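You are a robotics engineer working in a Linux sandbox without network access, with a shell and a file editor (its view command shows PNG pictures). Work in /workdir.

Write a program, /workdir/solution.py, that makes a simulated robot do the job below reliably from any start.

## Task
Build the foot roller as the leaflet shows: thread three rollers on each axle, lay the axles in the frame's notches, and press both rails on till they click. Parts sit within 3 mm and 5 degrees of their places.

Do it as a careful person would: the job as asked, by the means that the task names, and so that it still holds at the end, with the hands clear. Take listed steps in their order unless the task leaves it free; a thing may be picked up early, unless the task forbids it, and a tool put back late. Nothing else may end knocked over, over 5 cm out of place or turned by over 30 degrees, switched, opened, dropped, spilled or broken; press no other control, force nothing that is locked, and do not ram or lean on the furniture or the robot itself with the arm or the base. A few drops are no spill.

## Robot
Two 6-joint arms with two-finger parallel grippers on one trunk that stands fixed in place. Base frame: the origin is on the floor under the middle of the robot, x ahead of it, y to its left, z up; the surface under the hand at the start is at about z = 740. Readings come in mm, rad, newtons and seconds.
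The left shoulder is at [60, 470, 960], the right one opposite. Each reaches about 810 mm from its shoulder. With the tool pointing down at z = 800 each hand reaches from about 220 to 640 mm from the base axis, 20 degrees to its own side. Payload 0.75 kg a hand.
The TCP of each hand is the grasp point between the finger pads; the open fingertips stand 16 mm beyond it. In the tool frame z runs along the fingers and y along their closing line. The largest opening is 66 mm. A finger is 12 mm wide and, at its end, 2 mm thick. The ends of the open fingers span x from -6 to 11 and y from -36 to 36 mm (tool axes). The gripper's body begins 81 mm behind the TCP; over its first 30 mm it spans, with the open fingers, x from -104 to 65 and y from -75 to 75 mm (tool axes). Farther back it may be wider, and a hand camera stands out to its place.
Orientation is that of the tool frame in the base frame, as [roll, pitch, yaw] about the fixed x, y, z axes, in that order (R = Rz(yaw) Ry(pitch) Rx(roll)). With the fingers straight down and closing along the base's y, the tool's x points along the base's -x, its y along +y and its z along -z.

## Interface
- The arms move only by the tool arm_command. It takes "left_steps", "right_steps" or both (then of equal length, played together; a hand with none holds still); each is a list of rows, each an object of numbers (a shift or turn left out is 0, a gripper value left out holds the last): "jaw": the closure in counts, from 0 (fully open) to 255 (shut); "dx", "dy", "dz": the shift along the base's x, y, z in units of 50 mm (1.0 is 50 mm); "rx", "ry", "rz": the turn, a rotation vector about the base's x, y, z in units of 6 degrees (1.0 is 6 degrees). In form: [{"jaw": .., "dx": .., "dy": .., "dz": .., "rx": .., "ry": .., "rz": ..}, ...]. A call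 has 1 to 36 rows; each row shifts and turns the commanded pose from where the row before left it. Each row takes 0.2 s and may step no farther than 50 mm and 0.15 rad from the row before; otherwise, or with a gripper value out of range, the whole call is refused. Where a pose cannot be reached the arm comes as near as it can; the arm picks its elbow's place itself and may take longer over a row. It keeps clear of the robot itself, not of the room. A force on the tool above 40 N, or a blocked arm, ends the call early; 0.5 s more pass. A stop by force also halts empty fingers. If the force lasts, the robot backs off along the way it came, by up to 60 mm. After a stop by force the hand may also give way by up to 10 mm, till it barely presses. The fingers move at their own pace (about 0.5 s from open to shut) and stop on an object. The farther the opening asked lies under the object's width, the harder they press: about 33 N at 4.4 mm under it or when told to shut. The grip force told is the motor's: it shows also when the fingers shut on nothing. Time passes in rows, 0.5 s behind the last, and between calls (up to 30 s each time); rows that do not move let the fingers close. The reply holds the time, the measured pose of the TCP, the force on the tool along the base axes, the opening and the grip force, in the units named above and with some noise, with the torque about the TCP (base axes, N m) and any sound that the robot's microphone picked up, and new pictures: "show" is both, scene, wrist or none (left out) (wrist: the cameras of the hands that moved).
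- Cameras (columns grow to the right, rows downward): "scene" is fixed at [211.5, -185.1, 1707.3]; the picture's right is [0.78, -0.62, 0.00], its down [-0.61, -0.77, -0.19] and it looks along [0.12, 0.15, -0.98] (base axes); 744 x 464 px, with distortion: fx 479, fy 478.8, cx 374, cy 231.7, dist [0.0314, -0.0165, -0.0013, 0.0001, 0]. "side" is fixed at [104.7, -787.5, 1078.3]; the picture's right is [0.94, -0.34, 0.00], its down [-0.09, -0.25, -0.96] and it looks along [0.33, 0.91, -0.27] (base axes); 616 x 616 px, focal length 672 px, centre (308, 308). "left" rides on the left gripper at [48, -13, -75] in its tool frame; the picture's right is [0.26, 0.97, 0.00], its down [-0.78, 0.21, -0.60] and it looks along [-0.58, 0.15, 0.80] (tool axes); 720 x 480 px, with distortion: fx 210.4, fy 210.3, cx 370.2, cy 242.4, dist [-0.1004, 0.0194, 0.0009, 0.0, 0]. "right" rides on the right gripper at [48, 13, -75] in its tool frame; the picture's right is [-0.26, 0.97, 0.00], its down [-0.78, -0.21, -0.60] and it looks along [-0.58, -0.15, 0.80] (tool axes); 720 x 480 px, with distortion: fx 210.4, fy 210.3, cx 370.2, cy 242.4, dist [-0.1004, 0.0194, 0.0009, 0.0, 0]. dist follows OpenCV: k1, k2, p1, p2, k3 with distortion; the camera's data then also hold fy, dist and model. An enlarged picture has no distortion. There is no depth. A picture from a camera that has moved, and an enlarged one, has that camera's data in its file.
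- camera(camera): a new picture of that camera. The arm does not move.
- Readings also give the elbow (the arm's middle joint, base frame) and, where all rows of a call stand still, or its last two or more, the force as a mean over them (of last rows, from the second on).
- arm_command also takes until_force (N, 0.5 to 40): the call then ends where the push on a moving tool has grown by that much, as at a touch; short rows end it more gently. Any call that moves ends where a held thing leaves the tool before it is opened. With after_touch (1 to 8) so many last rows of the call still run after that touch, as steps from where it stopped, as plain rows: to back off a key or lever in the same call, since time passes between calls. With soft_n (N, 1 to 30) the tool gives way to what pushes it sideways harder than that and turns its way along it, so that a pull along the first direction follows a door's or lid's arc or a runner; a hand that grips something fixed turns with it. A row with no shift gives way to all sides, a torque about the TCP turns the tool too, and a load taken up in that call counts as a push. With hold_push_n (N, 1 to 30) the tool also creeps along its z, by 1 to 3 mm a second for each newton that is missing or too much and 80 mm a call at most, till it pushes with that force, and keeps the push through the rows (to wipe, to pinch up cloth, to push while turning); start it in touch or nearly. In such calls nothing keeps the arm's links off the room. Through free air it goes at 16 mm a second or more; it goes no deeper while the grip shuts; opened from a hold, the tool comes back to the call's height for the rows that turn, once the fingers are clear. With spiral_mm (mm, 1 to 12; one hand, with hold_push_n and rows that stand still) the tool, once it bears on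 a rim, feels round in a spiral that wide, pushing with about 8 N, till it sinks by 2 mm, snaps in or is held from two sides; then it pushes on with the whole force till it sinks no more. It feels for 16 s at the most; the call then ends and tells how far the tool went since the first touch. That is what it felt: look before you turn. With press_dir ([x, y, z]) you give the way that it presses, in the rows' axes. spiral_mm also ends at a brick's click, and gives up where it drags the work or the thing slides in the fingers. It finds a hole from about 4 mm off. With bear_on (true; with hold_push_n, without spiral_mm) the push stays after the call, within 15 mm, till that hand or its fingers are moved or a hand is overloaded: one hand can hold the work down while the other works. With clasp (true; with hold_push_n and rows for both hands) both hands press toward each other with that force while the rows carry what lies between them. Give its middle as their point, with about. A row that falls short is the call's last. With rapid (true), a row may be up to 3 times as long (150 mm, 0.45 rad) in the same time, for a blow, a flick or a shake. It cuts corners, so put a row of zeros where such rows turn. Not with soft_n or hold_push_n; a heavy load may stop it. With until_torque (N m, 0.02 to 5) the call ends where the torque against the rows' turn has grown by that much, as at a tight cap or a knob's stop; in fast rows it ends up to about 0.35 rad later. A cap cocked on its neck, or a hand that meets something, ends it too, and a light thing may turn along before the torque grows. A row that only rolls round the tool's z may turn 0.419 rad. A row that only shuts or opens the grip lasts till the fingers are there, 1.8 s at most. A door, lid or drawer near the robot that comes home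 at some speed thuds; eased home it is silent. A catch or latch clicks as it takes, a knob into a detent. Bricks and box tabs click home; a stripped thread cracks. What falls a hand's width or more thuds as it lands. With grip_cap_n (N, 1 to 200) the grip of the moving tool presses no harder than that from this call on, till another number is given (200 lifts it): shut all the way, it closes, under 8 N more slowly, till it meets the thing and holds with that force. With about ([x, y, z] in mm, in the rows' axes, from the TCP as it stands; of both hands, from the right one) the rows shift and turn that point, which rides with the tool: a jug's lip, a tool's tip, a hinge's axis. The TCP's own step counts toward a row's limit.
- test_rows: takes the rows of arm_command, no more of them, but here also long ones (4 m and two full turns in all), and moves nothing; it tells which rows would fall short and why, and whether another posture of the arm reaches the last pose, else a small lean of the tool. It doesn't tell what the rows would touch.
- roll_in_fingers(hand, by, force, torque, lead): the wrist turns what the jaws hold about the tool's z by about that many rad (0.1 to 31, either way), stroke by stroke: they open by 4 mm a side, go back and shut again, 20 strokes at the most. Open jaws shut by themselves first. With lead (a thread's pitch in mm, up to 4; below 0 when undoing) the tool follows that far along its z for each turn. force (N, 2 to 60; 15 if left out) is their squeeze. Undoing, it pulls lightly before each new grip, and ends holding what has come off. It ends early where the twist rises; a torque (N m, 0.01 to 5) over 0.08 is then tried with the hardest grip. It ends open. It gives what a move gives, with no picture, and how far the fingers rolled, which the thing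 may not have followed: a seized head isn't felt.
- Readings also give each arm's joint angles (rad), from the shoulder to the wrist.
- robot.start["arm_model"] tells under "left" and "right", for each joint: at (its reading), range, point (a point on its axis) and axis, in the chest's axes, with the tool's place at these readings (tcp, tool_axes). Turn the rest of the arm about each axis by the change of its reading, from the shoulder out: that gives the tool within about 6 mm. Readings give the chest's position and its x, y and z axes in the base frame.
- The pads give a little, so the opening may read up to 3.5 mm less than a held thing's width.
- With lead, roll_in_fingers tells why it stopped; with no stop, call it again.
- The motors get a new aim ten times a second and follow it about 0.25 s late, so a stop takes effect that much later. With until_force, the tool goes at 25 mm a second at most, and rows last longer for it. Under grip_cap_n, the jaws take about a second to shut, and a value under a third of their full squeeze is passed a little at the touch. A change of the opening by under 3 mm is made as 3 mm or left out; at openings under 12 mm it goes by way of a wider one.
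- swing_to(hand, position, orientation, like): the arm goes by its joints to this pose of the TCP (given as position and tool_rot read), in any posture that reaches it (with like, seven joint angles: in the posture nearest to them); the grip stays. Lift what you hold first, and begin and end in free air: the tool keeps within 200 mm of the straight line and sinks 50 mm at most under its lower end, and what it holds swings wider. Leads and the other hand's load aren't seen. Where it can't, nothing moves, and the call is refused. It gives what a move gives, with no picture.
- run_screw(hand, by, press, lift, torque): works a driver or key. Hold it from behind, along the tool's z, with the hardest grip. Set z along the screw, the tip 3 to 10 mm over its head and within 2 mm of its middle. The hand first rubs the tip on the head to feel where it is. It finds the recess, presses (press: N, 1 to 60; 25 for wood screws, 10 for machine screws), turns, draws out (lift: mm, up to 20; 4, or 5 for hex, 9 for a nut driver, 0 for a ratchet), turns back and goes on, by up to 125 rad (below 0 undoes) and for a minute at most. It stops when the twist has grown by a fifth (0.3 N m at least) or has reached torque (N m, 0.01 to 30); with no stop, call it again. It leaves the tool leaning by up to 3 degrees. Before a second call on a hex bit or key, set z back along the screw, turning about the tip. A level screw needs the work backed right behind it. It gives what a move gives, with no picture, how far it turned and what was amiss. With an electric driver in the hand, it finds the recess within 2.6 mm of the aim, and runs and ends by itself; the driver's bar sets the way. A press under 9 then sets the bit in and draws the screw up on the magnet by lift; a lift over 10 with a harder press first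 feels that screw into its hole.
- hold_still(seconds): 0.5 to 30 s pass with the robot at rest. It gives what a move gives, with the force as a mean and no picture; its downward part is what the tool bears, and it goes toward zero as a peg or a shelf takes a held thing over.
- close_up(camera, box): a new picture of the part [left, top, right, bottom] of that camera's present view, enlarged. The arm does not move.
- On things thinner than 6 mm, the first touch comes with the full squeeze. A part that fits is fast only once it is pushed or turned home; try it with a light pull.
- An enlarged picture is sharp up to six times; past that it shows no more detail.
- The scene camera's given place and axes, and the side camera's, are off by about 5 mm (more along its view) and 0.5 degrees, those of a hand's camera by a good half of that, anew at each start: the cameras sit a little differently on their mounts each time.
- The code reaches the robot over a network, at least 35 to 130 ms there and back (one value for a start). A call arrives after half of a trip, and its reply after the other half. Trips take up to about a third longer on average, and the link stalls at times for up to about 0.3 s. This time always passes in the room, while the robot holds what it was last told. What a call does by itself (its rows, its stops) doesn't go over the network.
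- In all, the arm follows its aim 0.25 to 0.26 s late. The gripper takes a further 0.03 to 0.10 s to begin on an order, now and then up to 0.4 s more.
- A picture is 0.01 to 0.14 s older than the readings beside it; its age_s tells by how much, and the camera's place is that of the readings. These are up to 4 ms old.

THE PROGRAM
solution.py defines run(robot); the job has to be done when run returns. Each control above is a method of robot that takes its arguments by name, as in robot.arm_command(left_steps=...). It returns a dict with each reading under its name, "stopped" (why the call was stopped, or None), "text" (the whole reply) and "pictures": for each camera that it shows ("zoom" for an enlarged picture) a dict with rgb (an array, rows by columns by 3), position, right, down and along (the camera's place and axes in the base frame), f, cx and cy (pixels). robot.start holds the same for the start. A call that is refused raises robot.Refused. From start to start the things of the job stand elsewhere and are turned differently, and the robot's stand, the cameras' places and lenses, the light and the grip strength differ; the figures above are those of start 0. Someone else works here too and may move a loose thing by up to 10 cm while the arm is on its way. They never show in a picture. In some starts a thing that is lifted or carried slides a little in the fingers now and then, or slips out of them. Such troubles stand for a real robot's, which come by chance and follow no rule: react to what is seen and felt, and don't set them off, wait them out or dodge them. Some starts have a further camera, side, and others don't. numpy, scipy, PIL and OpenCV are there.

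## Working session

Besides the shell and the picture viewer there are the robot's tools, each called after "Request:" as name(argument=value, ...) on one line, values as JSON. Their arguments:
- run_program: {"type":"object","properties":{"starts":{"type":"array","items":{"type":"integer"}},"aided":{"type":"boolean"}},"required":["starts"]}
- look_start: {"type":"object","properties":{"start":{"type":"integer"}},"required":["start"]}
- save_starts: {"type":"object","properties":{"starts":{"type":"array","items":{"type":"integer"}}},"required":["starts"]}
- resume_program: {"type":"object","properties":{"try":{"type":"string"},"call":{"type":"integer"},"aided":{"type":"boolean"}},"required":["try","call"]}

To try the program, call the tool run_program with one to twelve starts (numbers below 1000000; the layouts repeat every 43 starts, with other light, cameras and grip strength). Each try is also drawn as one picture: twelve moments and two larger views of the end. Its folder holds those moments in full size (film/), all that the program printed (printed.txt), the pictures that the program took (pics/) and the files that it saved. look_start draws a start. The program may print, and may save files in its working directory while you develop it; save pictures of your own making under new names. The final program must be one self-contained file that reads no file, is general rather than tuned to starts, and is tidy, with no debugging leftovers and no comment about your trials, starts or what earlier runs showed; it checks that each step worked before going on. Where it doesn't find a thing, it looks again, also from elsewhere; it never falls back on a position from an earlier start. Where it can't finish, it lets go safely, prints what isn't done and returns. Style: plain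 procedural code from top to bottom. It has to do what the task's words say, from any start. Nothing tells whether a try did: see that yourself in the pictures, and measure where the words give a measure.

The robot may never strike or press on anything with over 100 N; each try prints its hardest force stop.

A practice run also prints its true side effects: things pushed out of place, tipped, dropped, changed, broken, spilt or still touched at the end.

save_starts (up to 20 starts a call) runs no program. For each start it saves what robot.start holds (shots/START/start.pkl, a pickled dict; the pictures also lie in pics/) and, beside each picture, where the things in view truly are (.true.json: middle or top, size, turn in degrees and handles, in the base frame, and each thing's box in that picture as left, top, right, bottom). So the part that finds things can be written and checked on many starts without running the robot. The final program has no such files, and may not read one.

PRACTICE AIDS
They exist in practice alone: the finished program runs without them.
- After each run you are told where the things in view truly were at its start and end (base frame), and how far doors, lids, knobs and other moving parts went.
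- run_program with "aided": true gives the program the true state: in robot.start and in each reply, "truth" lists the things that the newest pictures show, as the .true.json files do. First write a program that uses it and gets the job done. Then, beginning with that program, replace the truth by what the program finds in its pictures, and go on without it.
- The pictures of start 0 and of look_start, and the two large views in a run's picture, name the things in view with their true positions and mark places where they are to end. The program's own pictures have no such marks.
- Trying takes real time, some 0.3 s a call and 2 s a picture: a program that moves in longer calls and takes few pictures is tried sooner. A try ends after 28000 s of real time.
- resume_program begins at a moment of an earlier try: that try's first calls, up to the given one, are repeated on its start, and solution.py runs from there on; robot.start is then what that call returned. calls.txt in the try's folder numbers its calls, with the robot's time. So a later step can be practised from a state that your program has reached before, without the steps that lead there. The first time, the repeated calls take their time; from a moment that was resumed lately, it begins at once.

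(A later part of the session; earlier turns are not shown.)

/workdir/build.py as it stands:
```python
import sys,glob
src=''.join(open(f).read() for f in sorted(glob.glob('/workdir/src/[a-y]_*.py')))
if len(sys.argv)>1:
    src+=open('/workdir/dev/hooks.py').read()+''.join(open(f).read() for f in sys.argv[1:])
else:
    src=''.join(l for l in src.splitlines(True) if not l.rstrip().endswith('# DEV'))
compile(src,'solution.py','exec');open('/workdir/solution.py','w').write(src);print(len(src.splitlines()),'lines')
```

```bash
cd /workdir && cat src/g_find.py src/h_act.py
```

```text
# ---------------------------------------------------------------- finding things

GROOVES, GROOVE_START, GROOVE_END = (-70, 0, 70), -120, 115
IN_GROOVE = (1.5, 0.2, 0.2, 0.01, 0.2, 0.2)
WORK_AREA = (np.array([400, 0, TABLE]), 480)
PLAN_SIZE, PLAN_HEIGHT = 440, TABLE + 22
TINT_SPREADS = np.array([(0.05, 0.05, 0.13), (0.09, 0.1, 0.12), (0.1, 0.1, 0.08), (0.25, 0.12, 0.15),
                         (0.18, 0.18, 0.15), (0.07, 0.08, 0.1), (0.05, 0.06, 0.16), (0.01, 0.01, 0.01)])
LOOKOUTS = ((60, 220, 0, 0, -10), (60, 150, 50, 0, 0), (90, 150, -50, 15, -15), (80, 130, 0, -20, -10))


def corners_of(body):
    """The parts of a body and its riders as (kind, corners in the body's axes), the highest last."""
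    parts = [(part['kind'], apply(between(body, rider), part['ends'].reshape(-1, 3)))
             for rider in riders(body) for part in rider['shape']]
    return sorted(parts, key=lambda part: part[1][:, 2].max())


def draw(canvas, pixels, value):
    cv2.fillConvexPoly(canvas, cv2.convexHull((16 * pixels).astype(np.int32)), value, shift=4)


def along_ray(eye, points, height):
    """Where the lines of sight to the points pass a height."""
    return eye + (points - eye) * (height - eye[2]) / (points[..., 2:] - eye[2])


def note_background():
    """Keeps the first picture of the table, and where the parts lay in it."""
    picture = photo(W['scene'])
    used = np.zeros(picture['rgb'].shape[:2], np.uint8)
    for body in things():
        for _, corners in corners_of(body):
            draw(used, project(picture, apply(between(W['scene'], body), corners)), 1)
    W['background'] = picture['features'], cv2.dilate(used, np.ones((9, 9)))


def not_background():
    """The places in the scene picture where a part can be: it has changed there, or parts lay there at first."""
    before, used = W['background']
    change = photo(W['scene'])['features'] - before
    change = cv2.GaussianBlur(change - np.median(change, (0, 1)), (0, 0), 1)
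    return np.clip(np.linalg.norm(change / (0.035, 0.035, 0.015), axis=2) - 1, used, 1).astype(np.float32)


def plan_view(picture, camera, centre, reach):
    """The picture laid out on a level square, with the mat, the greenest large thing, as its colour standard.
    Gives how well each place has each colour, which places known things explain, and the brightness."""
    C, ticks = place(camera), np.linspace(-reach, reach, PLAN_SIZE)
    grid = np.dstack([*np.meshgrid(centre[0] + ticks, centre[1] + ticks), np.full((PLAN_SIZE,) * 2, PLAN_HEIGHT)])
    local = apply(inv(C), grid)
    shown = in_picture(picture, local)

    def laid_out(image, lens):
        return cv2.remap(image, np.where(shown[..., None], project(lens, local), 0).astype(np.float32), None, cv2.INTER_LINEAR)

    plan = laid_out(picture['features'], picture)
    green = cv2.blur(-plan[..., 0] - plan[..., 1], (7, 7))
    low, high = np.percentile(green[shown], (78, 90))
    plan += TINTS[0] - np.median(plan[shown & (green >= low) & (green <= high)], 0)
    odds = np.exp(-0.5 * (((plan[:, :, None] - TINTS) / TINT_SPREADS) ** 2).sum(-1))
    shares = (odds / (odds.max(-1, keepdims=True) + 0.03) * shown[..., None]).transpose(2, 0, 1).astype(np.float32)
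    if camera is W['scene'] and 'background' in W:
        shares *= laid_out(not_background(), camera['lens'])
    explained = np.zeros((len(KINDS), PLAN_SIZE, PLAN_SIZE), np.uint8)
    for body in things():
        for part in body['shape']:
            points = along_ray(C[:3, 3], apply(place(body), part['ends'].reshape(-1, 3)), PLAN_HEIGHT)
            draw(explained[part['kind']], (points[:, :2] - centre[:2] + reach) / (ticks[1] - ticks[0]), 1 + (body is not W['rack']))
    explained[[STEEL, BLACK]] = explained[[STEEL, BLACK]].max(0)
    return shares, explained, plan[..., 2]


def ribs(brightness, turn, pitch):
    """How clearly each place has the stripes of a ribbed roller that lies in this direction."""
    rows, columns = np.indices(brightness.shape) * pitch
    phase = 2 * np.pi / RIB_PITCH * (columns * np.cos(np.radians(turn)) + rows * np.sin(np.radians(turn)))
    relief = np.tanh((brightness - cv2.GaussianBlur(brightness, (0, 0), 2.5 / pitch)) / 0.008)
    strength = np.hypot(*(cv2.GaussianBlur(np.float32(relief * wave(phase)), (0, 0), 5 / pitch) for wave in (np.sin, np.cos)))
    return np.clip((strength - 0.1) / 0.2, 0, 1)


def sightings(thing, picture, camera, centre, reach):
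    """Where the plan view looks most like the thing seen from above, as (score, point, turn), the best first."""
    shares, explained, brightness = plan_view(picture, camera, centre, reach)
    parts, pitch, found = corners_of(thing), 2 * reach / (PLAN_SIZE - 1), []
    corners = np.vstack([points for _, points in parts])
    margin = 3 + 0.3 * np.ptp(corners[:, 2])
    half = int((np.linalg.norm(corners[:, :2], axis=1).max() + margin + 8) / pitch)
    for turn in range(-90, 90, 4 if half * pitch > 70 else 10):
        drawing = np.zeros((2 * half + 1,) * 2, np.uint8)
        for kind, points in parts:
            draw(drawing, apply(rz(turn), points)[:, :2] / pitch + half, kind)
        outside = cv2.distanceTransform(np.uint8(drawing == 0), cv2.DIST_L2, 3) * pitch
        ring, score = (outside > margin) & (outside < margin + 7), 0
        for kind in np.unique(drawing)[1:]:
            evidence = shares[kind] * (explained[kind] == 0)
            if KINDS[kind] == 'wood' and thing['name'] in ('ribbed', 'axle'):
                evidence = np.maximum(0.8 * evidence, shares[kind] * (explained[kind] < 2) * ribs(brightness, turn, pitch))
            inside = drawing == kind
            kernel = (inside - ring * inside.sum() / ring.sum()) / np.count_nonzero(drawing)
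            score += cv2.filter2D(evidence, -1, kernel.astype(np.float32), borderType=cv2.BORDER_CONSTANT)
        _, best, _, pixel = cv2.minMaxLoc(score)
        found.append((best, np.r_[centre[:2] - reach + pitch * np.array(pixel), PLAN_HEIGHT], turn))
    distinct = []
    for option in sorted(found, key=lambda option: -option[0]):
        if all(np.linalg.norm(option[1] - point) > 20 or abs(wrapped(option[2] - turn, 180)) > 25 for _, point, turn in distinct):
            distinct.append(option)
    return [option for option in distinct[:4] if option[0] > max(0.3, 0.75 * distinct[0][0])]


def come_to_rest(thing, eye, point, turn):
    """Puts a thing that was seen at a point into the groove there, or else on the highest things under its two halves."""
    parts = [points for _, points in corners_of(thing)]
    (_, _, low), (length, _, high) = np.vstack(parts).min(0), np.vstack(parts).max(0)
    if low < -10:
        T = inv(place(W['rack'])) @ pose(along_ray(eye, point, TABLE + ROLLER_HEIGHT)) @ rz(turn)
        inside = GROOVE_START < T[0, 3] < GROOVE_END - (63 if thing.get('row') else 0)
        for y in GROOVES:
            if inside and abs(T[1, 3] - y) + abs(T[1, 0]) * (length - ROLLER_LENGTH / 2) < 12:
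                x = min(T[0, 3], GROOVE_END - ROLLER_LENGTH / 2)
                return put(thing, pose((x, y, ROLLER_HEIGHT)), (2.5,) + IN_GROOVE[1:], W['rack'])
    xs = np.linspace(0.1, 1, 16) * (length - (5 if thing.get('row') else 15))
    belly = np.array([min([0] + [points[:, 2].min() for points in parts if x < points[:, 0].max()]) for x in xs])
    below = [] if thing['name'] in ('rack', 'stand', 'frame') else obstacles()[:-1]
    height = -min(low, 0)
    for _ in range(3):
        T = pose((*along_ray(eye, point, TABLE + height + (low + high) / 2)[:2], TABLE)) @ rz(turn)
        hits = first_hits(T[:3, 3] + (0, 0, 10000), apply(T, np.outer(np.r_[xs, -xs], (1, 0, 0))), below)[0]
        ahead, behind = 10000 * (1 - np.minimum(hits, 1)).reshape(2, -1) - belly
        slopes = (ahead - behind[:, None]) / (xs + xs[:, None])
        heights = ahead - slopes * xs
        height, slope = heights.max(), slopes.flat[heights.argmax()]
    doubt = 0.3 + 0.07 * (height + min(low, 0))
    put(thing, raised(T, height) @ ry(-np.degrees(np.arctan(slope))), (6, 6, doubt, 0.05, 0.4 * doubt, 200 / length))


def share_errors(thing, camera):
    """A thing that was placed by one picture is off by as much as that camera is."""
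    T, S = place(thing), sensitivity(camera)
    shift, ray = S[:3] + np.cross(S[3:].T, T[:3, 3]).T, T[:3, 3] - place(camera)[:3, 3]
    link = np.eye(len(W['x']))
    link[thing['at']][:3] += T[:3, :3].T @ (shift - np.outer(ray / ray[2], shift[2]))
    W['P'] = link @ W['P'] @ link.T


def doubt_place(thing, times=1):
    """One picture can mislead, most of all about where the ends of a long thing are."""
    loosen(thing, times * np.array((2, 0.3, 0.1, 0, 0, 0.3) if thing['on'] else (3, 1, 0.3, 0, 0.1, 0.6)))


def allow_sliding(axle):
    """In a fall, an axle may have slid through its rollers, and they may have parted."""
    rollers = [roller for roller in riders(axle) if roller is not axle]
    slide = np.zeros(len(W['x']))
    slide[[body['at'].start for body in (axle, *rollers)]] = (5, -5, -5, -5)
    W['P'] += np.outer(slide, slide)
    for roller in rollers:
        loosen(roller, (3, 0, 0, 0, 0, 0))


def search(thing, camera, centre, reach):
    """Looks for a lost thing in one picture: first by its colours, then by its outline. A rail that has strayed may
    lie on any side. Places where the thing has been missed count for less."""
    picture, group, options = photo(camera, centre, reach), riders(thing), []
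    sides = [dict(roll=roll, shape=shape) for roll, shape in RAILS.items() if thing['name'] == 'rail' and thing['strayed']]
    for side in sides or [{}]:
        thing.update(side)
        for score, point, turn in sightings(thing, picture, camera, centre, reach):
            come_to_rest(thing, place(camera)[:3, 3], point, turn)
            if thing['on'] is None:
                share_errors(thing, camera)
            for body in group:
                body['lost'] = False
            result = fit(picture, camera, group + things(thing))
            match = likeness(result['tally'][:len(group)])
            score -= 0.1 * sum(np.linalg.norm(miss - place(thing)[:2, 3]) < 20 for miss in thing['misses'])
            options.append(dict(result, score=score + match, match=match, lie=dict(side, T=thing['T'], on=thing['on'])))
            for body in group:
                body['lost'] = True
    dev_search(thing, camera, reach, options)  # DEV
    thin = thing['name'] in ('rail', 'axle') and len(group) == 1  # any straight edge fits half of its outline
    best = max((option for option in options if option['match'] >= (0.6 if thin else 0.4)), key=lambda option: option['score'], default=None)
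    if best is None or best['score'] < 0.95:
        return False
    thing.update(best['lie'])
    W['P'] = best['P']
    adopt(best['x'])
    for body, tally in zip(group, best['tally']):
        body.update(lost=False, tally=tally)
    if thing.get('row'):
        allow_sliding(thing)
    if reach > 200 or thing.get('row'):
        doubt_place(thing, 2)
        look(camera, place(thing)[:3, 3], 150)
    doubt_place(thing)
    return True


def look_over(hand, point, lookout):
    """Brings a hand's camera over a point of the table."""
    back, height, turn, lean, pitch = lookout
    line = pose((*point[:2], TABLE + height)) @ rz(bearing(hand, point))
    options = [line @ pose((-back - more, 0, 0)) @ ry(pitch) @ rx(lean) @ rz(turn) @ DOWN for more in range(-90, 400, 15)]
    park(other(hand))
    travel(hand, options[int(np.argmin([strain(hand, T) + abs(number - 6) / 4 for number, T in enumerate(options)]))], gap=66)


def find(thing):
    """Looks for a lost thing near its last place and all over the table, from above and then from the hands."""
    last = place(thing)[:3, 3]
    areas = [(last, 165)] * (thing['name'] in ('axle', *ROLLERS)) + [WORK_AREA]
    if any(search(thing, W['scene'], *area) for area in areas):
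        return True
    for hand in sorted(W['hands'], key=lambda hand: np.linalg.norm(hand['shoulder'] - last)):
        for point in (last, hand['shoulder'] * (1, 0.4, 1) + (300, 0, 0)) * (hand['held'] is None):
            look_over(hand, point, LOOKOUTS[0])
            found = search(thing, hand['camera'], point, 260) or any(search(thing, W['scene'], *area) for area in areas)
            if found:
                park(hand)
                return True
        park(hand)
    return False


def find_lost():
    """Finds all that has been lost from sight. An axle that cannot be found with its rollers has shed them."""
    for thing in W['bodies']:
        if thing['lost'] and not (thing['on'] and thing['on']['lost']) and not find(thing):
            if thing.get('row') and not thing['misses']:
                for roller in riders(thing):
                    lose(roller)
                thing.update(BARE_AXLE)
            thing['misses'].clear()
            raise Trouble(f"the {thing['name']} cannot be found")


def add_lost(name, shape, near, **more):
    body = add_body(name, shape, pose(near), np.ones(6), **more)
    body['lost'] = True
    return body


def survey():
    """Finds the rack, the frame, the stand and the rails, and then the rollers and axles on their holders."""
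    if 'rack' not in W:
        middle = WORK_AREA[0]
        W.update(rack=add_lost('rack', RACK, middle), frame=add_lost('frame', FRAME, middle, width=16, load=0),
                 stand=add_lost('stand', STAND, middle), rails=[add_lost('rail', RAILS[0], middle, **RAIL) for _ in BOTH])
    find_lost()
    if 'rollers' not in W:
        W['rollers'] = [add_lost(kind, ROLLERS[kind], place(W['rack'])[:3, 3], **ROLLER)
                        for kind in sorted(sum(ROWS, ()), key=lambda kind: kind == 'ribbed')]
        W['axles'] = [add_lost('axle', AXLE, place(W['stand'])[:3, 3], rethreaded=0, **BARE_AXLE) for _ in ROWS]
        find_lost()
    if 'background' not in W:
        note_background()


def calibrate():
    """Each hand looks at the parts from several sides, which shows the errors of its joints and camera."""
    for hand in W['hands']:
        holder = min((W['rack'], W['stand']), key=lambda body: np.linalg.norm(place(body)[:3, 3] - hand['shoulder']))
        point = (0.65 * place(holder) + 0.35 * place(W['frame']))[:3, 3]
        if not hand['calibrated']:
            for lookout in LOOKOUTS:
                look_over(hand, point, lookout)
                look(hand['camera'], retries=8)
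            hand['calibrated'] = True
            dev_errors(hand)  # DEV
            park(hand)


# ---------------------------------------------------------------- handling things

def take_post(hand, T):
    """Brings the free hand's camera to where it sees a thing with this pose from the side."""
    busy, point, options = other(hand), T[:3, 3], []
    blockers = (gripper_shapes(place(busy), 60) + gripper_shapes(raised(place(busy), -55), 60)
                + [(np.eye(4), arm_links(busy))])
    for side, height, distance in itertools.product(range(-75, 76, 25), (22, 32, 45), (220, 290, 370, 460)):
        sight = rz(bearing(hand, point) + side) @ ry(height)
        post = pose(point) @ sight @ pose((-distance, 0, 0)) @ ry(20) @ TOOL @ pose(-hand['camera']['T'][:3, 3])
        cost = strain(hand, post) + distance / 200 + height / 40 + 3 * (sight[:3, 0] @ T[:3, 0]) ** 2
        options.append(dict(cost=cost, post=post))
    for option in cheapest(options) * (hand['held'] is None):
        points = apply(option['post'], gripper_points(66))
        if option['cost'] < np.inf and points[:, 2].min() > TABLE + 75 and clearance(points, blockers, 50) >= 50:
            log('  post', attitude(hand, option['post']), '%.1f' % option['cost'])  # DEV
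            travel(hand, option['post'], gap=66)
            hand['watching'] = True
            return


def look_round(hand, thing, retries=0):
    """Looks at a thing with the watching hand, from above and with this hand. The views are judged together."""
    views, tallies = [(other(hand)['camera'], 90)] * other(hand)['watching'] + [(W['scene'], 130), (hand['camera'], np.inf)], 0
    for camera, radius in views:
        look(camera, place(thing)[:3, 3], radius, retries)
        tallies += np.array([body['tally'] for body in W['bodies']])
    for body, tally in zip(W['bodies'], tallies):
        body['tally'] = tally


def look_at_held(hand, slide=2):
    """Finds the held thing anew, as it may have slid between the pads, and its rollers along it."""
    thing = hand['held']
    for spread, retries in ((slide, 0), (6, 8)):
        loosen(thing, (spread, 0, spread, 0, 1.5 * spread, 0), between(thing, hand)[:3, 3])
        for rider in riders(thing):
            loosen(rider, (spread / 3, 0, 0, 0, 0, 0))
        look_round(hand, thing, retries)
        dev_truth(thing)  # DEV
        if not astray(thing):
            return


def in_hand(hand, T):
    """The tool pose that gives the held thing this pose."""
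    return T @ inv(between(hand, hand['held']))


def grasp(hand, thing, side, grip):
    """Goes in by stages, looking at each, and shuts the fingers on the thing, from the side that is given as a roll."""
    for distance, within in ((24, 1.5), (0, 1.0)):
        look(hand['camera'])
        if astray(thing) and (thing['strayed'] or thing['on'] in W['hands']):
            loosen(thing, (6, 2, 6, 0, 6, 2))
            look(hand['camera'], retries=12)
        confirm(thing)
        spot = level(place(thing)) @ side
        move(hand, backed(spot @ grip, distance), 80)
        settle(hand, backed(spot @ grip, distance), within)
    miss, opening = (grip @ between(hand, thing))[:3, 3], hand['gap']
    set_gap(hand, 0)
    log('  grasp', hand['name'], thing['name'], 'miss', miss, 'gap', hand['gap'])  # DEV
    if abs(hand['gap'] + 1.2 - (thing['width'] if abs(grip[0, 1]) < 0.5 else ROLLER_LENGTH)) > 3.5:
        if thing['on'] not in W['hands']:
            lose(thing)
        set_gap(hand, opening)
        raise Trouble(f"the {thing['name']} did not come between the fingers")
    put(thing, inv(grip) @ pose(miss * (1, 0, 1)), (2, 0.4, 1.5, 0.05, 0.5, 0.7), hand)
    loosen(thing, (0, 0, 0, 0, 1.5, 0), grip[:3, 3])
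    thing['misses'].clear()
    hand.update(held=thing, grip=grip, load=thing['load'])


def let_go(hand, gap, distance=50):
    """Opens the fingers and draws the hand back."""
    hand.update(held=None, load=0.0)
    set_gap(hand, gap)
    move(hand, backed(place(hand), distance), 100)


def take_hold(thing, way):
    hand = way['hand']
    park(other(hand))
    travel(hand, backed(way['tool'], 60), gap=way['gap'])
    doubt_place(thing)
    grasp(hand, thing, way['side'], way['grip'])


def hand_over(thing, plan):
    """Passes the held thing on in the air. Its poses for the two hands differ only by a roll."""
    giver, taker, grip = plan['take']['hand'], plan['put']['hand'], plan['put']['grip']
    gap = thing['width'] + 22
    park(taker)
    travel(giver, in_hand(giver, plan['given']), 120)
    look_at_held(giver)
    settle(giver, in_hand(giver, plan['given']), 3, tries=2)
    side = inv(level(place(thing))) @ place(thing) @ inv(plan['given']) @ plan['taken']
    travel(taker, backed(level(place(thing)) @ side @ grip, 140), gap=gap)
    move(taker, backed(level(place(thing)) @ side @ grip, 70))
    loosen(thing, (1, 0, 1, 0, 1, 0))
    grasp(taker, thing, side, grip)
    if 'roll' in thing:
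        roll = wrapped(thing['roll'] + plan['roll'])
        thing.update(roll=roll, shape=RAILS[roll])
    let_go(giver, gap, 70)
    look(giver['camera'])
    move(giver, backed(place(giver), 60))
    park(giver)


def pick_up(thing, way):
    hand = way['hand']
    take_hold(thing, way)
    if not thing['strayed'] or 'origin' not in thing:
        thing['origin'] = level(place(thing))
    try:
        move(hand, raised(place(hand), 55), 80)
    except Trouble:
        if hand['held']:  # the thing is stuck
            lose(thing)
            let_go(hand, way['gap'])
        raise


def fetch(plan):
    """Gets a thing into the hand that is to put it down, planning on after each leg that does not get it there."""
    thing = plan['thing']
    for _ in range(4):
        if plan['cost'] == np.inf:
            break
        dev_plan(thing, plan)  # DEV
        if thing['on'] not in W['hands']:
            pick_up(thing, plan['take'])
        if plan['take']['hand'] is not plan['put']['hand']:
            hand_over(thing, plan)
        if 'interim' not in plan['put'] and not thing.get('roll'):
            park(other(thing['on']))
            return thing['on']
        plan.update(route(thing, plan['puts']))
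    if thing['on'] not in W['hands']:
        lose(thing)
    raise Trouble(f"the {thing['name']} cannot be brought to its place")


def bring_over(hand, goal, watched=True):
    """Carries the held thing to above goal(), its pose to be."""
    travel(hand, in_hand(hand, raised(goal(), 55)), 150)
    if watched:
        take_post(other(hand), goal())
    look_at_held(hand)


def hover(hand, goal, height):
    """Holds the thing that high over goal(), looks and corrects."""
    move(hand, in_hand(hand, raised(goal(), height)), 80)
    settle(hand, in_hand(hand, raised(goal(), height)), 1.5)
    look_at_held(hand, 0.7)
    settle(hand, in_hand(hand, raised(goal(), height)), 0.8)
    log('  over', height, twist(inv(raised(goal(), height)) @ place(hand['held'])))  # DEV


def stand_back():
    """Draws the empty hands out of whatever they are in, and parks both."""
    for hand in sorted(W['hands'], key=lambda hand: hand['held'] is not None):
        if hand['held'] is None and place(hand)[2, 3] < TRAVEL_HEIGHT + 40 and not hand['watching']:
            move(hand, backed(place(hand), 50), 80)
        park(hand)


def lay(plan, spot):
    """Takes a thing by a plan to spot() and lowers it there. Gives the hand that holds it."""
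    hand = fetch(plan)

    def goal():
        return spot() @ plan['put']['side']

    bring_over(hand, goal, watched=False)
    hover(hand, goal, 12)
    move(hand, in_hand(hand, raised(goal(), 0.5)), 60)
    return hand


def set_down(thing):
    """Puts a held thing back where it came from, or else lowers it till it touches, and lets go of it."""
    plan = route(thing, ways(thing, thing['grips'], thing['origin'], thing['width'] + 8, thing['leans'], EITHER_WAY))
    hand = thing['on']
    if plan['cost'] < np.inf and W['setbacks'] < 6:
        hand = lay(plan, lambda: thing['origin'])
    else:
        take_readings(W['robot'].arm_command(**{hand['name'] + '_steps': [{'dz': -0.15}] * 36}, until_force=15))
        start_afresh(hand)
    lose(thing)
    let_go(hand, thing['width'] + 8)


def empty_hands():
    for hand in W['hands']:
        if hand['held']:
            set_down(hand['held'])
            stand_back()
```

```bash
cd /workdir && cat src/i_job.py; cat dev/hooks.py
```

```text
# ---------------------------------------------------------------- threading

ON_AXLE = (1, 0.2, 0.2, 0.01, 0.2, 0.2)
HALF_AXLE = 80
PUSHING = ((0, -20, 0), (0.3, -32, 0), (1, -44, 0), (0.3, -12, 180), (1.5, -10, 0), (4, 0, 0))


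def in_groove(x, y):
    return place(W['rack']) @ pose((x, y, ROLLER_HEIGHT))


def along_rack(body):
    return between(W['rack'], body)[0, 3]


def lies_in(body, y):
    return body['on'] is W['rack'] and abs(body['T'][1, 3] - y) < 10


def rollers_in(y):
    """The loose rollers in a groove, from its closed end to its open one."""
    return sorted((roller for roller in W['rollers'] if lies_in(roller, y)), key=along_rack, reverse=True)


def pushing(radius, height):
    """Tool poses, with a cost each, at which the shut, tapering fingers touch the near end of a round thing,
    their tips at about this height over its axis."""
    holds = []
    for cost, pitch, flip in PUSHING:
        T = pose((0, 0, height + 6)) @ ry(pitch) @ rz(flip) @ DOWN @ pose((0, 0, -9.8))
        points = apply(T, surface_points(FINGERS[1], 1))
        holds.append((cost, pose((-points[points[:, 2] < radius, 0].max(), 0, 0)) @ T))
    return holds


def push_along(y, start, end, holds, pushed):
    """Pushes along a groove with the shut fingertips. Gives the hand and how far they got."""
    options = ways(None, holds, in_groove(start, y), 0, apart=pushed, onward=(in_groove(end, y) - in_groove(start, y))[:3, 3])
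    if not options:
        raise Trouble('the groove is out of reach')
    hand, tip = options[0]['hand'], options[0]['grip']
    park(other(hand))
    travel(hand, raised(in_groove(start - 11, y) @ tip, 35), gap=0)
    look(hand['camera'])
    for body in pushed:
        confirm(body)
    move(hand, in_groove(start - 11, y) @ tip, 60)
    settle(hand, in_groove(start - 11, y) @ tip, 1.2)
    for x in (end - 6, end - 2, end):
        move(hand, in_groove(x, y) @ tip, 50)
        log('  push', x, twist(inv(in_groove(x, y)) @ place(hand) @ inv(tip)))  # DEV
    reached = (between(W['rack'], hand) @ inv(tip))[0, 3]
    move(hand, in_groove(reached - 10, y) @ tip, 60)
    move(hand, raised(place(hand), 45), 100, gap=54)
    return hand, reached


def close_up_row(y, until, height=-6):
    """Pushes the rollers of a groove together towards its closed end, till the nearest one's face is at until."""
    row = rollers_in(y)
    if row and along_rack(row[-1]) - ROLLER_LENGTH / 2 < until - 4:
        hand, reached = push_along(y, along_rack(row[-1]) - ROLLER_LENGTH / 2, until + 1, pushing(18, height), row)
        face = until if reached > until - 7 else reached
        for number, roller in enumerate(row):
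            least, most = face + (len(row) - number - 0.5) * ROLLER_LENGTH, GROOVE_END - (number + 0.5) * ROLLER_LENGTH
            put(roller, pose((min(max(along_rack(roller), least), most), y, ROLLER_HEIGHT)), IN_GROOVE, W['rack'])
        look(hand['camera'])
        dev_truth(*row)  # DEV
        for roller in row:
            confirm(roller)
        if face < until:
            raise Trouble('the rollers did not close up')


def kept(y, row):
    """Those rollers of a groove that make the far part of a row."""
    found = []
    for roller in rollers_in(y):
        if len(found) < len(row) and roller['name'] == row[len(found)]:
            found.append(roller)
    return found


def rows_to_build():
    """Which row is to be made in which groove, so that the fewest rollers have to be moved."""
    rows = list(ROWS)
    for axle in W['axles']:
        if axle['row']:
            rows.remove(axle['row'])
    free = [y for y in GROOVES if not any(lies_in(axle, y) for axle in W['axles'])]
    options = [dict(zip(grooves, rows)) for grooves in itertools.permutations(free, len(rows))]
    return max(options, key=lambda option: sum(len(kept(y, row)) for y, row in option.items()))


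def move_roller(y, spares):
    """Puts one of the spare rollers into a groove, in front of those that are there."""
    close_up_row(y, GROOVE_START + ROLLER_LENGTH + 22)
    x = min([GROOVE_END - 43] + [along_rack(roller) - ROLLER_LENGTH - 20 for roller in rollers_in(y)])
    plan = cheapest(route(roller, ways(roller, roller['grips'] + BY_THE_ENDS, in_groove(x, y), 54, flips=EITHER_WAY))
                    for roller in spares)[0]
    roller, hand = plan['thing'], lay(plan, lambda: in_groove(x, y))
    put(roller, pose((along_rack(roller), y, ROLLER_HEIGHT)), IN_GROOVE, W['rack'])
    let_go(hand, 54)
    look(hand['camera'])
    dev_truth(roller)  # DEV
    confirm(roller)


def skewer(y):
    """Runs a bare axle into the row of rollers in a groove, as far as the fingers can follow."""
    row = rollers_in(y)
    face = GROOVE_END - len(row) * ROLLER_LENGTH
    close_up_row(y, face)
    start = face - HALF_AXLE - 8
    axle, puts = nearest([axle for axle in W['axles'] if not axle['row']], W['rack']), []
    for way in ways(axle, axle['grips'], in_groove(start, y), 24, flips=EITHER_WAY, apart=row, onward=105 * place(W['rack'])[:3, 0]):
        T = way['side'] @ way['grip']
        if T[0, 3] < -15 and T[0, 2] > -0.25:
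            puts.append(way)
    plan = route(axle, puts)
    hand = fetch(plan)

    def goal(x=start):
        return in_groove(x, y) @ plan['put']['side']

    bring_over(hand, goal)
    for roller in row:
        confirm(roller)
    hover(hand, goal, 0)
    try:
        for x in np.linspace(start, face - 15 + along_rack(axle) - along_rack(hand), 8)[1:]:
            move(hand, in_hand(hand, goal(x)), 50)
            log('  x %.0f' % x, twist(inv(goal(x)) @ place(axle)), hand['force'])  # DEV
            if along_rack(axle) < x - 7:
                raise Trouble('the axle missed a bore')
    except Trouble:
        if hand['held']:
            move(hand, in_hand(hand, goal(start - 8)), 50)
        for roller in row:
            lose(roller)
        raise
    put(axle, pose((along_rack(axle), y, ROLLER_HEIGHT)), (3, 0.3, 0.3, 0.01, 0.2, 0.2), W['rack'])
    let_go(hand, 24)
    look(hand['camera'])
    dev_truth(axle, *row)  # DEV


def row_middle(y):
    """Where the middle of a closed-up row of three rollers is."""
    return np.median([along_rack(roller) + (number - 1) * ROLLER_LENGTH for number, roller in enumerate(rollers_in(y))])


def push_through(axle):
    """Pushes an axle on through its rollers till both ends stand out alike. It tends to run on a little."""
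    y = axle['T'][1, 3]
    row = rollers_in(y)
    for short in (1.2, 0.8, 0):
        hand, tail = push_along(y, along_rack(axle) - HALF_AXLE, row_middle(y) - HALF_AXLE - short, pushing(2, -6), row + [axle])
        put(axle, pose((tail + HALF_AXLE + 0.7, y, ROLLER_HEIGHT)), IN_GROOVE, W['rack'])
        look(hand['camera'])
        park(hand)
        look(W['scene'], place(axle)[:3, 3], 100)
        dev_truth(axle, *row)  # DEV
        lag = row_middle(y) - along_rack(axle)
        if lag < 1.5:
            break
    if lag > 3.5:
        raise Trouble('the axle did not go right through')
    for number, roller in enumerate(row):
        put(roller, pose((lag + (1 - number) * ROLLER_LENGTH, 0, 0)), ON_AXLE, axle)
    axle.update(FULL_AXLE, row=tuple(roller['name'] for roller in row), strayed=False)


def roller_offsets(axle):
    return np.array([between(axle, roller)[0, 3] for roller in W['rollers'] if roller['on'] is axle])


def has_slid(axle):
    """Whether an axle stands out too unevenly from its rollers, or they are too far apart, to go into the frame."""
    offsets = roller_offsets(axle)
    if len(offsets): log('  offsets', offsets)  # DEV
    return len(offsets) > 0 and max(abs(offsets.mean()), np.ptp(offsets) / 2 - ROLLER_LENGTH) > 3 + axle['rethreaded']


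def rethread(axle):
    """Takes an axle that has slid back to the rack, its longer end at the open side, and pushes it through anew."""
    offsets = roller_offsets(axle)
    y = min(GROOVES, key=lambda y: any(lies_in(other, y) for other in W['axles'] if other is not axle))
    puts = ways(axle, axle['grips'], in_groove(0, y), 52, flips=(0 if offsets.mean() > 0 else 180,))
    hand = lay(route(axle, puts), lambda: in_groove(0, y))
    for body in riders(axle):
        put(body, pose((along_rack(body), y, ROLLER_HEIGHT)), IN_GROOVE, W['rack'])
    axle.update(BARE_AXLE, rethreaded=axle['rethreaded'] + 1)
    let_go(hand, 52)
    close_up_row(y, GROOVE_END - len(offsets) * ROLLER_LENGTH, 11)
    put(axle, pose((row_middle(y) - abs(offsets.mean()), y, ROLLER_HEIGHT)), (5,) + IN_GROOVE[1:], W['rack'])
    stand_back()
    look(W['scene'], place(axle)[:3, 3], 100, retries=4)
    dev_truth(axle, *rollers_in(y))  # DEV
    push_through(axle)


def thread_axles():
    """Lines the rollers up in the rack's grooves in the rows of the leaflet, and runs an axle through each row."""
    while not all(axle['row'] for axle in W['axles']):
        dev_ckpt('thread')  # DEV
        begun = [axle for axle in W['axles'] if axle['on'] is W['rack'] and not axle['row']]
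        rows = {} if begun else rows_to_build()
        wanted = {y: row[len(kept(y, row))] for y, row in rows.items() if len(kept(y, row)) < len(row)}
        if begun:
            push_through(begun[0])
        elif wanted:
            staying = [roller for y, row in rows.items() for roller in kept(y, row)]
            spares = first_choice([roller for roller in W['rollers'] if roller['name'] in wanted.values()
                                   and roller not in staying and roller['on'] not in W['axles']])
            y = min((y for y in wanted if any(roller['name'] == wanted[y] for roller in spares)), key=lambda y: len(rollers_in(y)))
            move_roller(y, [roller for roller in spares if roller['name'] == wanted[y]])
        else:
            skewer(min(rows))
        W['setbacks'] = 0


# ---------------------------------------------------------------- filling the frame

NOTCHES, NOTCH_HEIGHT = (-55, 0, 55), 39
WALL_MIDDLE, WALL_HEIGHT, HALF_RAIL = 79, 44, 7
NUDGED = (1, 1, 0, 0, 0, 0.5)
PRESSING = [(abs(np.cos(np.radians(turn))) / 2 + pitch / 30, rz(turn) @ ry(pitch) @ DOWN @ pose((-4, 0, -15.8)))
            for turn in range(0, 360, 30) for pitch in (0, 12, 24, 36)]
PRESSING += [(cost, T @ rz(180)) for cost, T in PRESSING]


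def in_notch(x):
    return place(W['frame']) @ pose((x, 0, NOTCH_HEIGHT)) @ rz(90)


def on_wall(side):
    return place(W['frame']) @ pose((0, side * WALL_MIDDLE, WALL_HEIGHT + HALF_RAIL))


def sits(thing, T):
    """Whether both ends of a long thing are where they belong at this pose."""
    ends = np.abs(apply(inv(level(T)) @ place(thing), [(-75, 0, 0), (75, 0, 0)]))
    log('  sits', apply(inv(level(T)) @ place(thing), [(-75, 0, 0), (75, 0, 0)]))  # DEV
    return (np.abs(ends - (75, 0, 0)) < (3, 3, 5)).all()


def remoteness(T):
    return min(np.linalg.norm((T[:3, 3] - hand['shoulder'])[:2]) for hand in W['hands'])


def draw_frame_near(spots):
    """Slides the frame towards the robot, as far as there is room, if these spots on it are nearly out of reach."""
    frame, farthest = W['frame'], max(map(remoteness, spots))
    rim, shapes = apply(place(frame), surface_points(FRAME)), obstacles(frame)
    rails = [(place(rail), rail['shape']) for rail in W['rails'] if rail['on'] is None]
    options = [dict(cost=max(farthest - 12, 603), shift=None)]
    for turn in range(120, 241, 15):
        for distance in range(5, 100, 5):
            shift = apply(rz(turn), (distance, 0, 0))
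            if clearance(rim + shift, shapes) < min(clearance(rim, shapes) - 0.5, 8) or clearance(rim + shift, rails, 24) < 24:
                break
            options.append(dict(cost=max(590, *(remoteness(pose(shift) @ T) for T in spots)) + distance / 8, shift=shift))
    shift = cheapest(options)[0]['shift']
    if farthest < 615 or shift is None or any(hand['held'] for hand in W['hands']):
        return
    holds = [(cost, pose((0, side * WALL_MIDDLE, WALL_HEIGHT + (HALF_RAIL if rail_on(side) else -11))) @ T)
             for side in BOTH for cost, T in RAIL['grips']]
    for way in ways(None, holds, level(place(frame)), 28, onward=shift)[:1]:
        hand = way['hand']
        log('DRAG', shift, farthest, way['cost'])  # DEV
        take_hold(frame, way)
        try:
            move(hand, pose(shift) @ place(hand), 40)
        finally:
            put(frame, pose((*place(frame)[:2, 3], TABLE)) @ rz(heading(place(frame))), (3, 3, 0.3, 0.1, 0.1, 2))
            let_go(hand, 28)
        look_round(hand, frame)
        dev_truth(frame)  # DEV
        confirm(frame)


def seat(plan, spot, gap):
    """Brings a thing to spot(), its place on the frame. If it stays up or lands off centre, it is aimed anew."""
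    thing, hand, frame = plan['thing'], fetch(plan), W['frame']

    def goal():
        middle = np.mean([between(thing, rider)[0, 3] for rider in riders(thing)])
        return spot() @ plan['put']['side'] @ pose((-middle, 0, 0))

    loosen(frame, NUDGED)
    bring_over(hand, goal)
    confirm(frame)
    for axle in W['axles']:
        if axle['on'] is frame and not any(map(rail_on, BOTH)):
            confirm(axle)
    hover(hand, goal, 30)
    confirm(frame)
    if has_slid(thing):
        raise Trouble('the axle has slid in its rollers')
    for tries_left in (3, 2, 1, 0):
        hover(hand, goal, 13)
        for height in (7, 3, 0):
            move(hand, in_hand(hand, raised(goal(), height)), 40)
            log('  down', height, twist(inv(goal()) @ place(thing)), hand['force'])  # DEV
        loosen(frame, NUDGED)
        loosen(hand, 2 * DRIFT)
        look_at_held(hand)
        if not sits(thing, spot()):
            if not tries_left:
                move(hand, raised(place(hand), 55), 80)
                set_down(thing)
                raise Trouble(f"the {thing['name']} does not go into its place")
            loosen(thing, (6, 0, 0, 0, 0, 0))
        elif tries_left < 2 or not thing.get('row') or abs((inv(goal()) @ place(thing))[0, 3]) < 1.1:
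            break
    put(thing, between(frame, thing), (1, 1, 2, 0.5, 1, 0.5), frame)
    let_go(hand, gap)
    check_seat(hand, thing, spot)


def check_seat(hand, thing, spot):
    loosen(W['frame'], NUDGED)
    look_round(hand, thing)
    dev_truth(*riders(thing), W['frame'])  # DEV
    if astray(thing) or any(astray(roller) for roller in W['rollers'] if roller['on'] is thing) or not sits(thing, spot()):
        lose(thing)
        raise Trouble(f"the {thing['name']} does not sit in its place")


def lay_axles():
    """Lays the axles in the notches, beginning with the one that is farthest from the hand at the rack."""
    shoulder = min((hand['shoulder'] for hand in W['hands']), key=lambda point: np.linalg.norm(point - place(W['rack'])[:3, 3]))
    for x, row in sorted(zip(NOTCHES, ROWS), key=lambda notch: -np.linalg.norm(in_notch(notch[0])[:3, 3] - shoulder)):
        laid = [axle for axle in W['axles'] if axle['on'] is W['frame']]
        if any(abs(axle['T'][0, 3] - x) < 20 for axle in laid):
            continue
        dev_ckpt('lay')  # DEV
        if not laid:
            draw_frame_near([in_notch(x) for x in NOTCHES])
        axle = nearest([axle for axle in W['axles'] if axle['row'] == row and axle not in laid], W['frame'])
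        while has_slid(axle):
            rethread(axle)
        seat(route(axle, ways(axle, axle['grips'], in_notch(x), 48, FROM_ABOVE, EITHER_WAY)), lambda: in_notch(x), 48)
        W['setbacks'] = 0


def rail_on(side):
    return next((rail for rail in W['rails'] if rail['on'] is W['frame'] and rail['T'][1, 3] * side > 0), None)


def press(rail, side):
    """Presses on a rail with the shut fingertips, harder and harder, till it clicks."""
    point = pose(((0, 0, 40, -40)[rail['presses']], 0, HALF_RAIL + 2))
    options = ways(rail, PRESSING, on_wall(side) @ raised(point, 5), 0)
    if not options:
        raise Trouble('the rail is out of reach')
    hand, tip = options[0]['hand'], point @ options[0]['grip']
    park(other(hand))
    travel(hand, raised(on_wall(side) @ tip, 30), gap=0)
    loosen(W['frame'], NUDGED)
    look_round(hand, rail)
    confirm(W['frame'])
    touch = on_wall(side) @ tip
    move(hand, raised(touch, 5), 60)
    settle(hand, raised(touch, 5))
    lead = hand['lead']
    rail['presses'] += 1
    try:
        for force in range(0, 120, 5):
            if W['clicks'] == rail['clicks']:
                hand['load'] = -force / 9.8  # the rail bears the hand up, and the joints are sent on by what they give to that
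                drive(hand, [joints_for(hand, raised(touch, -3))])
                hand['lead'] = lead
                log('  press', force, (inv(on_wall(side)) @ place(hand) @ inv(tip))[:3, 3], hand['force'])  # DEV
        hand['load'] = 0.0
    except Trouble:
        hand['load'] = 0.0
        start_afresh(hand)
    rail['home'] = W['clicks'] > rail['clicks']
    move(hand, raised(touch, 35), 60)
    loosen(rail, (0.5, 0.5, 2, 0.5, 0.5, 0.3))
    loosen(W['frame'], 3 * np.array(NUDGED))
    if not rail['home']:
        check_seat(hand, rail, lambda: on_wall(side))
        if rail['presses'] == 4:
            lose(rail)
        raise Trouble('the rail has not clicked')
    look_round(hand, rail)
    dev_truth(rail, W['frame'])  # DEV


def fit_rails():
    """Sets a rail on the pins of each wall, the nearer wall first, and presses it home."""
    for side in sorted(BOTH, key=lambda side: on_wall(side)[0, 3]):
        dev_ckpt('rail')  # DEV
        if not rail_on(side):
            draw_frame_near([on_wall(side)])
            rail = nearest([rail for rail in W['rails'] if rail['on'] is not W['frame']], W['frame'])
            rail.update(home=False, presses=0, clicks=W['clicks'])
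            seat(route(rail, ways(rail, rail['grips'], on_wall(side), 25, flips=EITHER_WAY)), lambda: on_wall(side), 25)
        if not rail_on(side)['home']:
            press(rail_on(side), side)
            W['setbacks'] = 0


# ---------------------------------------------------------------- the job

def report():
    axles, rails = W.get('axles', []), W.get('rails', [])
    print('Not done:', len(ROWS) - sum(bool(axle['row']) for axle in axles), 'axles to thread,',
          len(ROWS) - sum(axle['on'] is W['frame'] for axle in axles), 'axles to lay,',
          len(BOTH) - sum(rail['on'] is W['frame'] and rail['home'] for rail in rails), 'rails to press on.')


def run(robot):
    set_up(robot)
    work()  # DEV


def work():  # DEV
    for _ in range(30):
        try:
            stand_back()
            survey()
            if W['setbacks'] > 2:
                empty_hands()
                survey()
            calibrate()
            thread_axles()
            lay_axles()
            fit_rails()
            stand_back()
            print('The foot roller is built.')
            return
        except Exception as trouble:
            print('Trouble:', trouble)
            W['setbacks'] += 1
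            dev_trouble(trouble)  # DEV
    report()
    for _ in range(3):
        try:
            stand_back()
            empty_hands()
            return
        except Exception as trouble:
            print('Trouble:', trouble)
            W['setbacks'] += 6


# ---- dev hooks
import pickle, time, traceback, copy
np.set_printoptions(precision=1, suppress=True, linewidth=200)
_out = open('out.txt', 'w')
DEV = dict(n=0, calls=0, truth=[], save=True, drives=[], troubles=0, max_troubles=7, aided=False, t0=time.process_time())
def log(*a):
    _out.write('%3d ' % DEV['calls'] + ' '.join(' '.join(str(x).split()) for x in a) + '\n'); _out.flush()
class Spy:
    def __init__(s, robot):
        s.robot = robot; s.start = robot.start; s.Refused = robot.Refused; DEV['aided'] = 'truth' in robot.start
    def __getattr__(s, k):
        def f(**a):
            r = getattr(s.robot, k)(**a); DEV['calls'] += 1; DEV['truth'] = r.get('truth') or []
            if r.get('stopped'): log('STOP', r['stopped'])
            if r.get('heard'): log('HEARD', r['heard'])
            return r
        return f
def dev_draw(picture, name):
    o, m, e, z = W['last']; s = 1.5
    im = cv2.resize(cv2.convertScaleAbs(picture['rgb'][..., ::-1], alpha=1.3), None, fx=s, fy=s, interpolation=cv2.INTER_CUBIC)
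    for u, h in zip(o['pixels'], m): cv2.circle(im, tuple(int(v) for v in ((u + .5) * s - .5) * 16), 18, (0, 255, 0) if h else (0, 0, 255), -1, cv2.LINE_AA, 4)
    cv2.imwrite(name, im, [1, 80])
def dev_after(picture, camera, bodies, shown, matched):
    DEV['n'] += 1
    log('  look', DEV['n'], camera['name'], 'f%d' % picture['f'], ' '.join('%s%s:%d/%d' % ('*' * any(rides_on(b, h) for h in W['hands']), b['name'][:3], m, s) for b, s, m in zip(bodies, shown, matched) if s > 0))
    if DEV['save'] and shown.sum(): dev_draw(picture, 'look%03d.jpg' % DEV['n'])
def dev_search(thing, camera, reach, options):
    log('  search', thing['name'], camera['name'], reach, ' '.join('%.2f/%.2f@%s' % (o['score'], o['match'], np.r_[o['lie']['T'][:3, 3], heading(o['lie']['T']), o['lie'].get('roll', 0)].round()) for o in options))
def dev_errors(hand):
    log('errors', hand['name'], np.degrees(W['x'][hand['errors']][:6]), 1e3 * W['x'][hand['errors']][6:10], W['x'][hand['errors']][10:], W['x'][hand['camera']['at']])
TRUE_NAME = {'frame': 'roller frame', 'rail': 'keeper rail', 'axle': 'roller axle', 'ribbed': 'ribbed roller', 'knobbly': 'knobbly roller', 'smooth': 'smooth roller'}
def dev_truth(*bodies):
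    if not DEV['aided']: return
    if not DEV['truth']: W['robot'].camera(camera='scene')
    for b in bodies:
        T = place(b); p = apply(T, (0, 0, {'frame': 26}.get(b['name'], 0)))
        c = [t for t in DEV['truth'] if t['name'] == TRUE_NAME[b['name']]]
        if c:
            t = min(c, key=lambda t: np.linalg.norm(t['centre'] - p))
            log('  TRUE', b['name'], t['centre'], t['yaw'], t['tilt'], 'est-true', p - t['centre'], 'hd %.1f pitch %.1f' % (heading(T), np.degrees(np.arcsin(T[2, 0]))))
        else: log('  TRUE', b['name'], 'not in view', p)
def dev_plan(thing, plan):
    d = lambda w, T: str(w['hand']['name']) + str(attitude(w['hand'], T @ w['grip']).round()) + ' off %.0f' % (w['grip'] @ [4, 0, 8, 1])[0]
    log('PLAN', thing['name'], 'cost %.1f' % plan['cost'], 'take', d(plan['take'], level(place(thing)) @ plan['take'].get('side', np.eye(4))), 'put', d(plan['put'], plan['put'].get('tool', DOWN) @ inv(plan['put']['grip'])), *(('give', d(plan['take'], plan['given']), d(plan['put'], plan['taken'])) if plan['take']['hand'] is not plan['put']['hand'] else ()))
def dev_held(reply): pass
def dev_drive(hand, path, T, way, rows):
    DEV['drives'].append(dict(n=DEV['calls'] + 1, hand=hand['name'], q0=hand['q'], aim0=inverse_linkage(hand, hand['aim']), path=np.array(path), aim=inverse_linkage(hand, T), way=way, rows=rows, load=hand['load'], tau=weight_torques(hand, path[-1])))
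def dev_driven(hand):
    DEV['drives'][-1].update(q=hand['q'], force=hand['force'])
def dev_ckpt(name):
    log('CKPT', name, 'cpu %.0f' % (time.process_time() - DEV['t0']))
    if not DEV.get('shown'):
        DEV['shown'] = 1; dev_truth(*[b for b in W['bodies'] if b['name'] in TRUE_NAME])
    pickle.dump(({k: ({} if k == 'photos' else v) for k, v in W.items() if k not in ('robot', 'last')}, DEV['calls'], DEV['n']), open('ck_%s_%d.pkl' % (name, DEV['calls']), 'wb'))
def dev_resume(robot, path):
    w, DEV['calls'], DEV['n'] = pickle.load(open(path, 'rb')); W.clear(); W.update(w, robot=robot)
class Enough(BaseException): pass
def dev_trouble(trouble):
    log('TROUBLE', trouble, '|', ' < '.join(f.name for f in traceback.extract_tb(trouble.__traceback__)[:0:-1]))
    if not isinstance(trouble, Trouble): log(traceback.format_exc())
    dev_ckpt('trouble'); DEV['troubles'] += 1
    if DEV['troubles'] >= DEV['max_troubles']: raise Enough()
def main(robot):
    set_up(robot); work()
def run(robot):
    try: main(Spy(robot))
    except Enough: print('enough')
    except Exception: log(traceback.format_exc()); print(traceback.format_exc()[-300:])
    log('END cpu %.0f' % (time.process_time() - DEV['t0']))
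    pickle.dump(DEV['drives'], open('drives.pkl', 'wb'))
```

```bash
cd /workdir && python3 build.py dev/drop.py && cp -r src src_v3
```

```text
1918 lines
```

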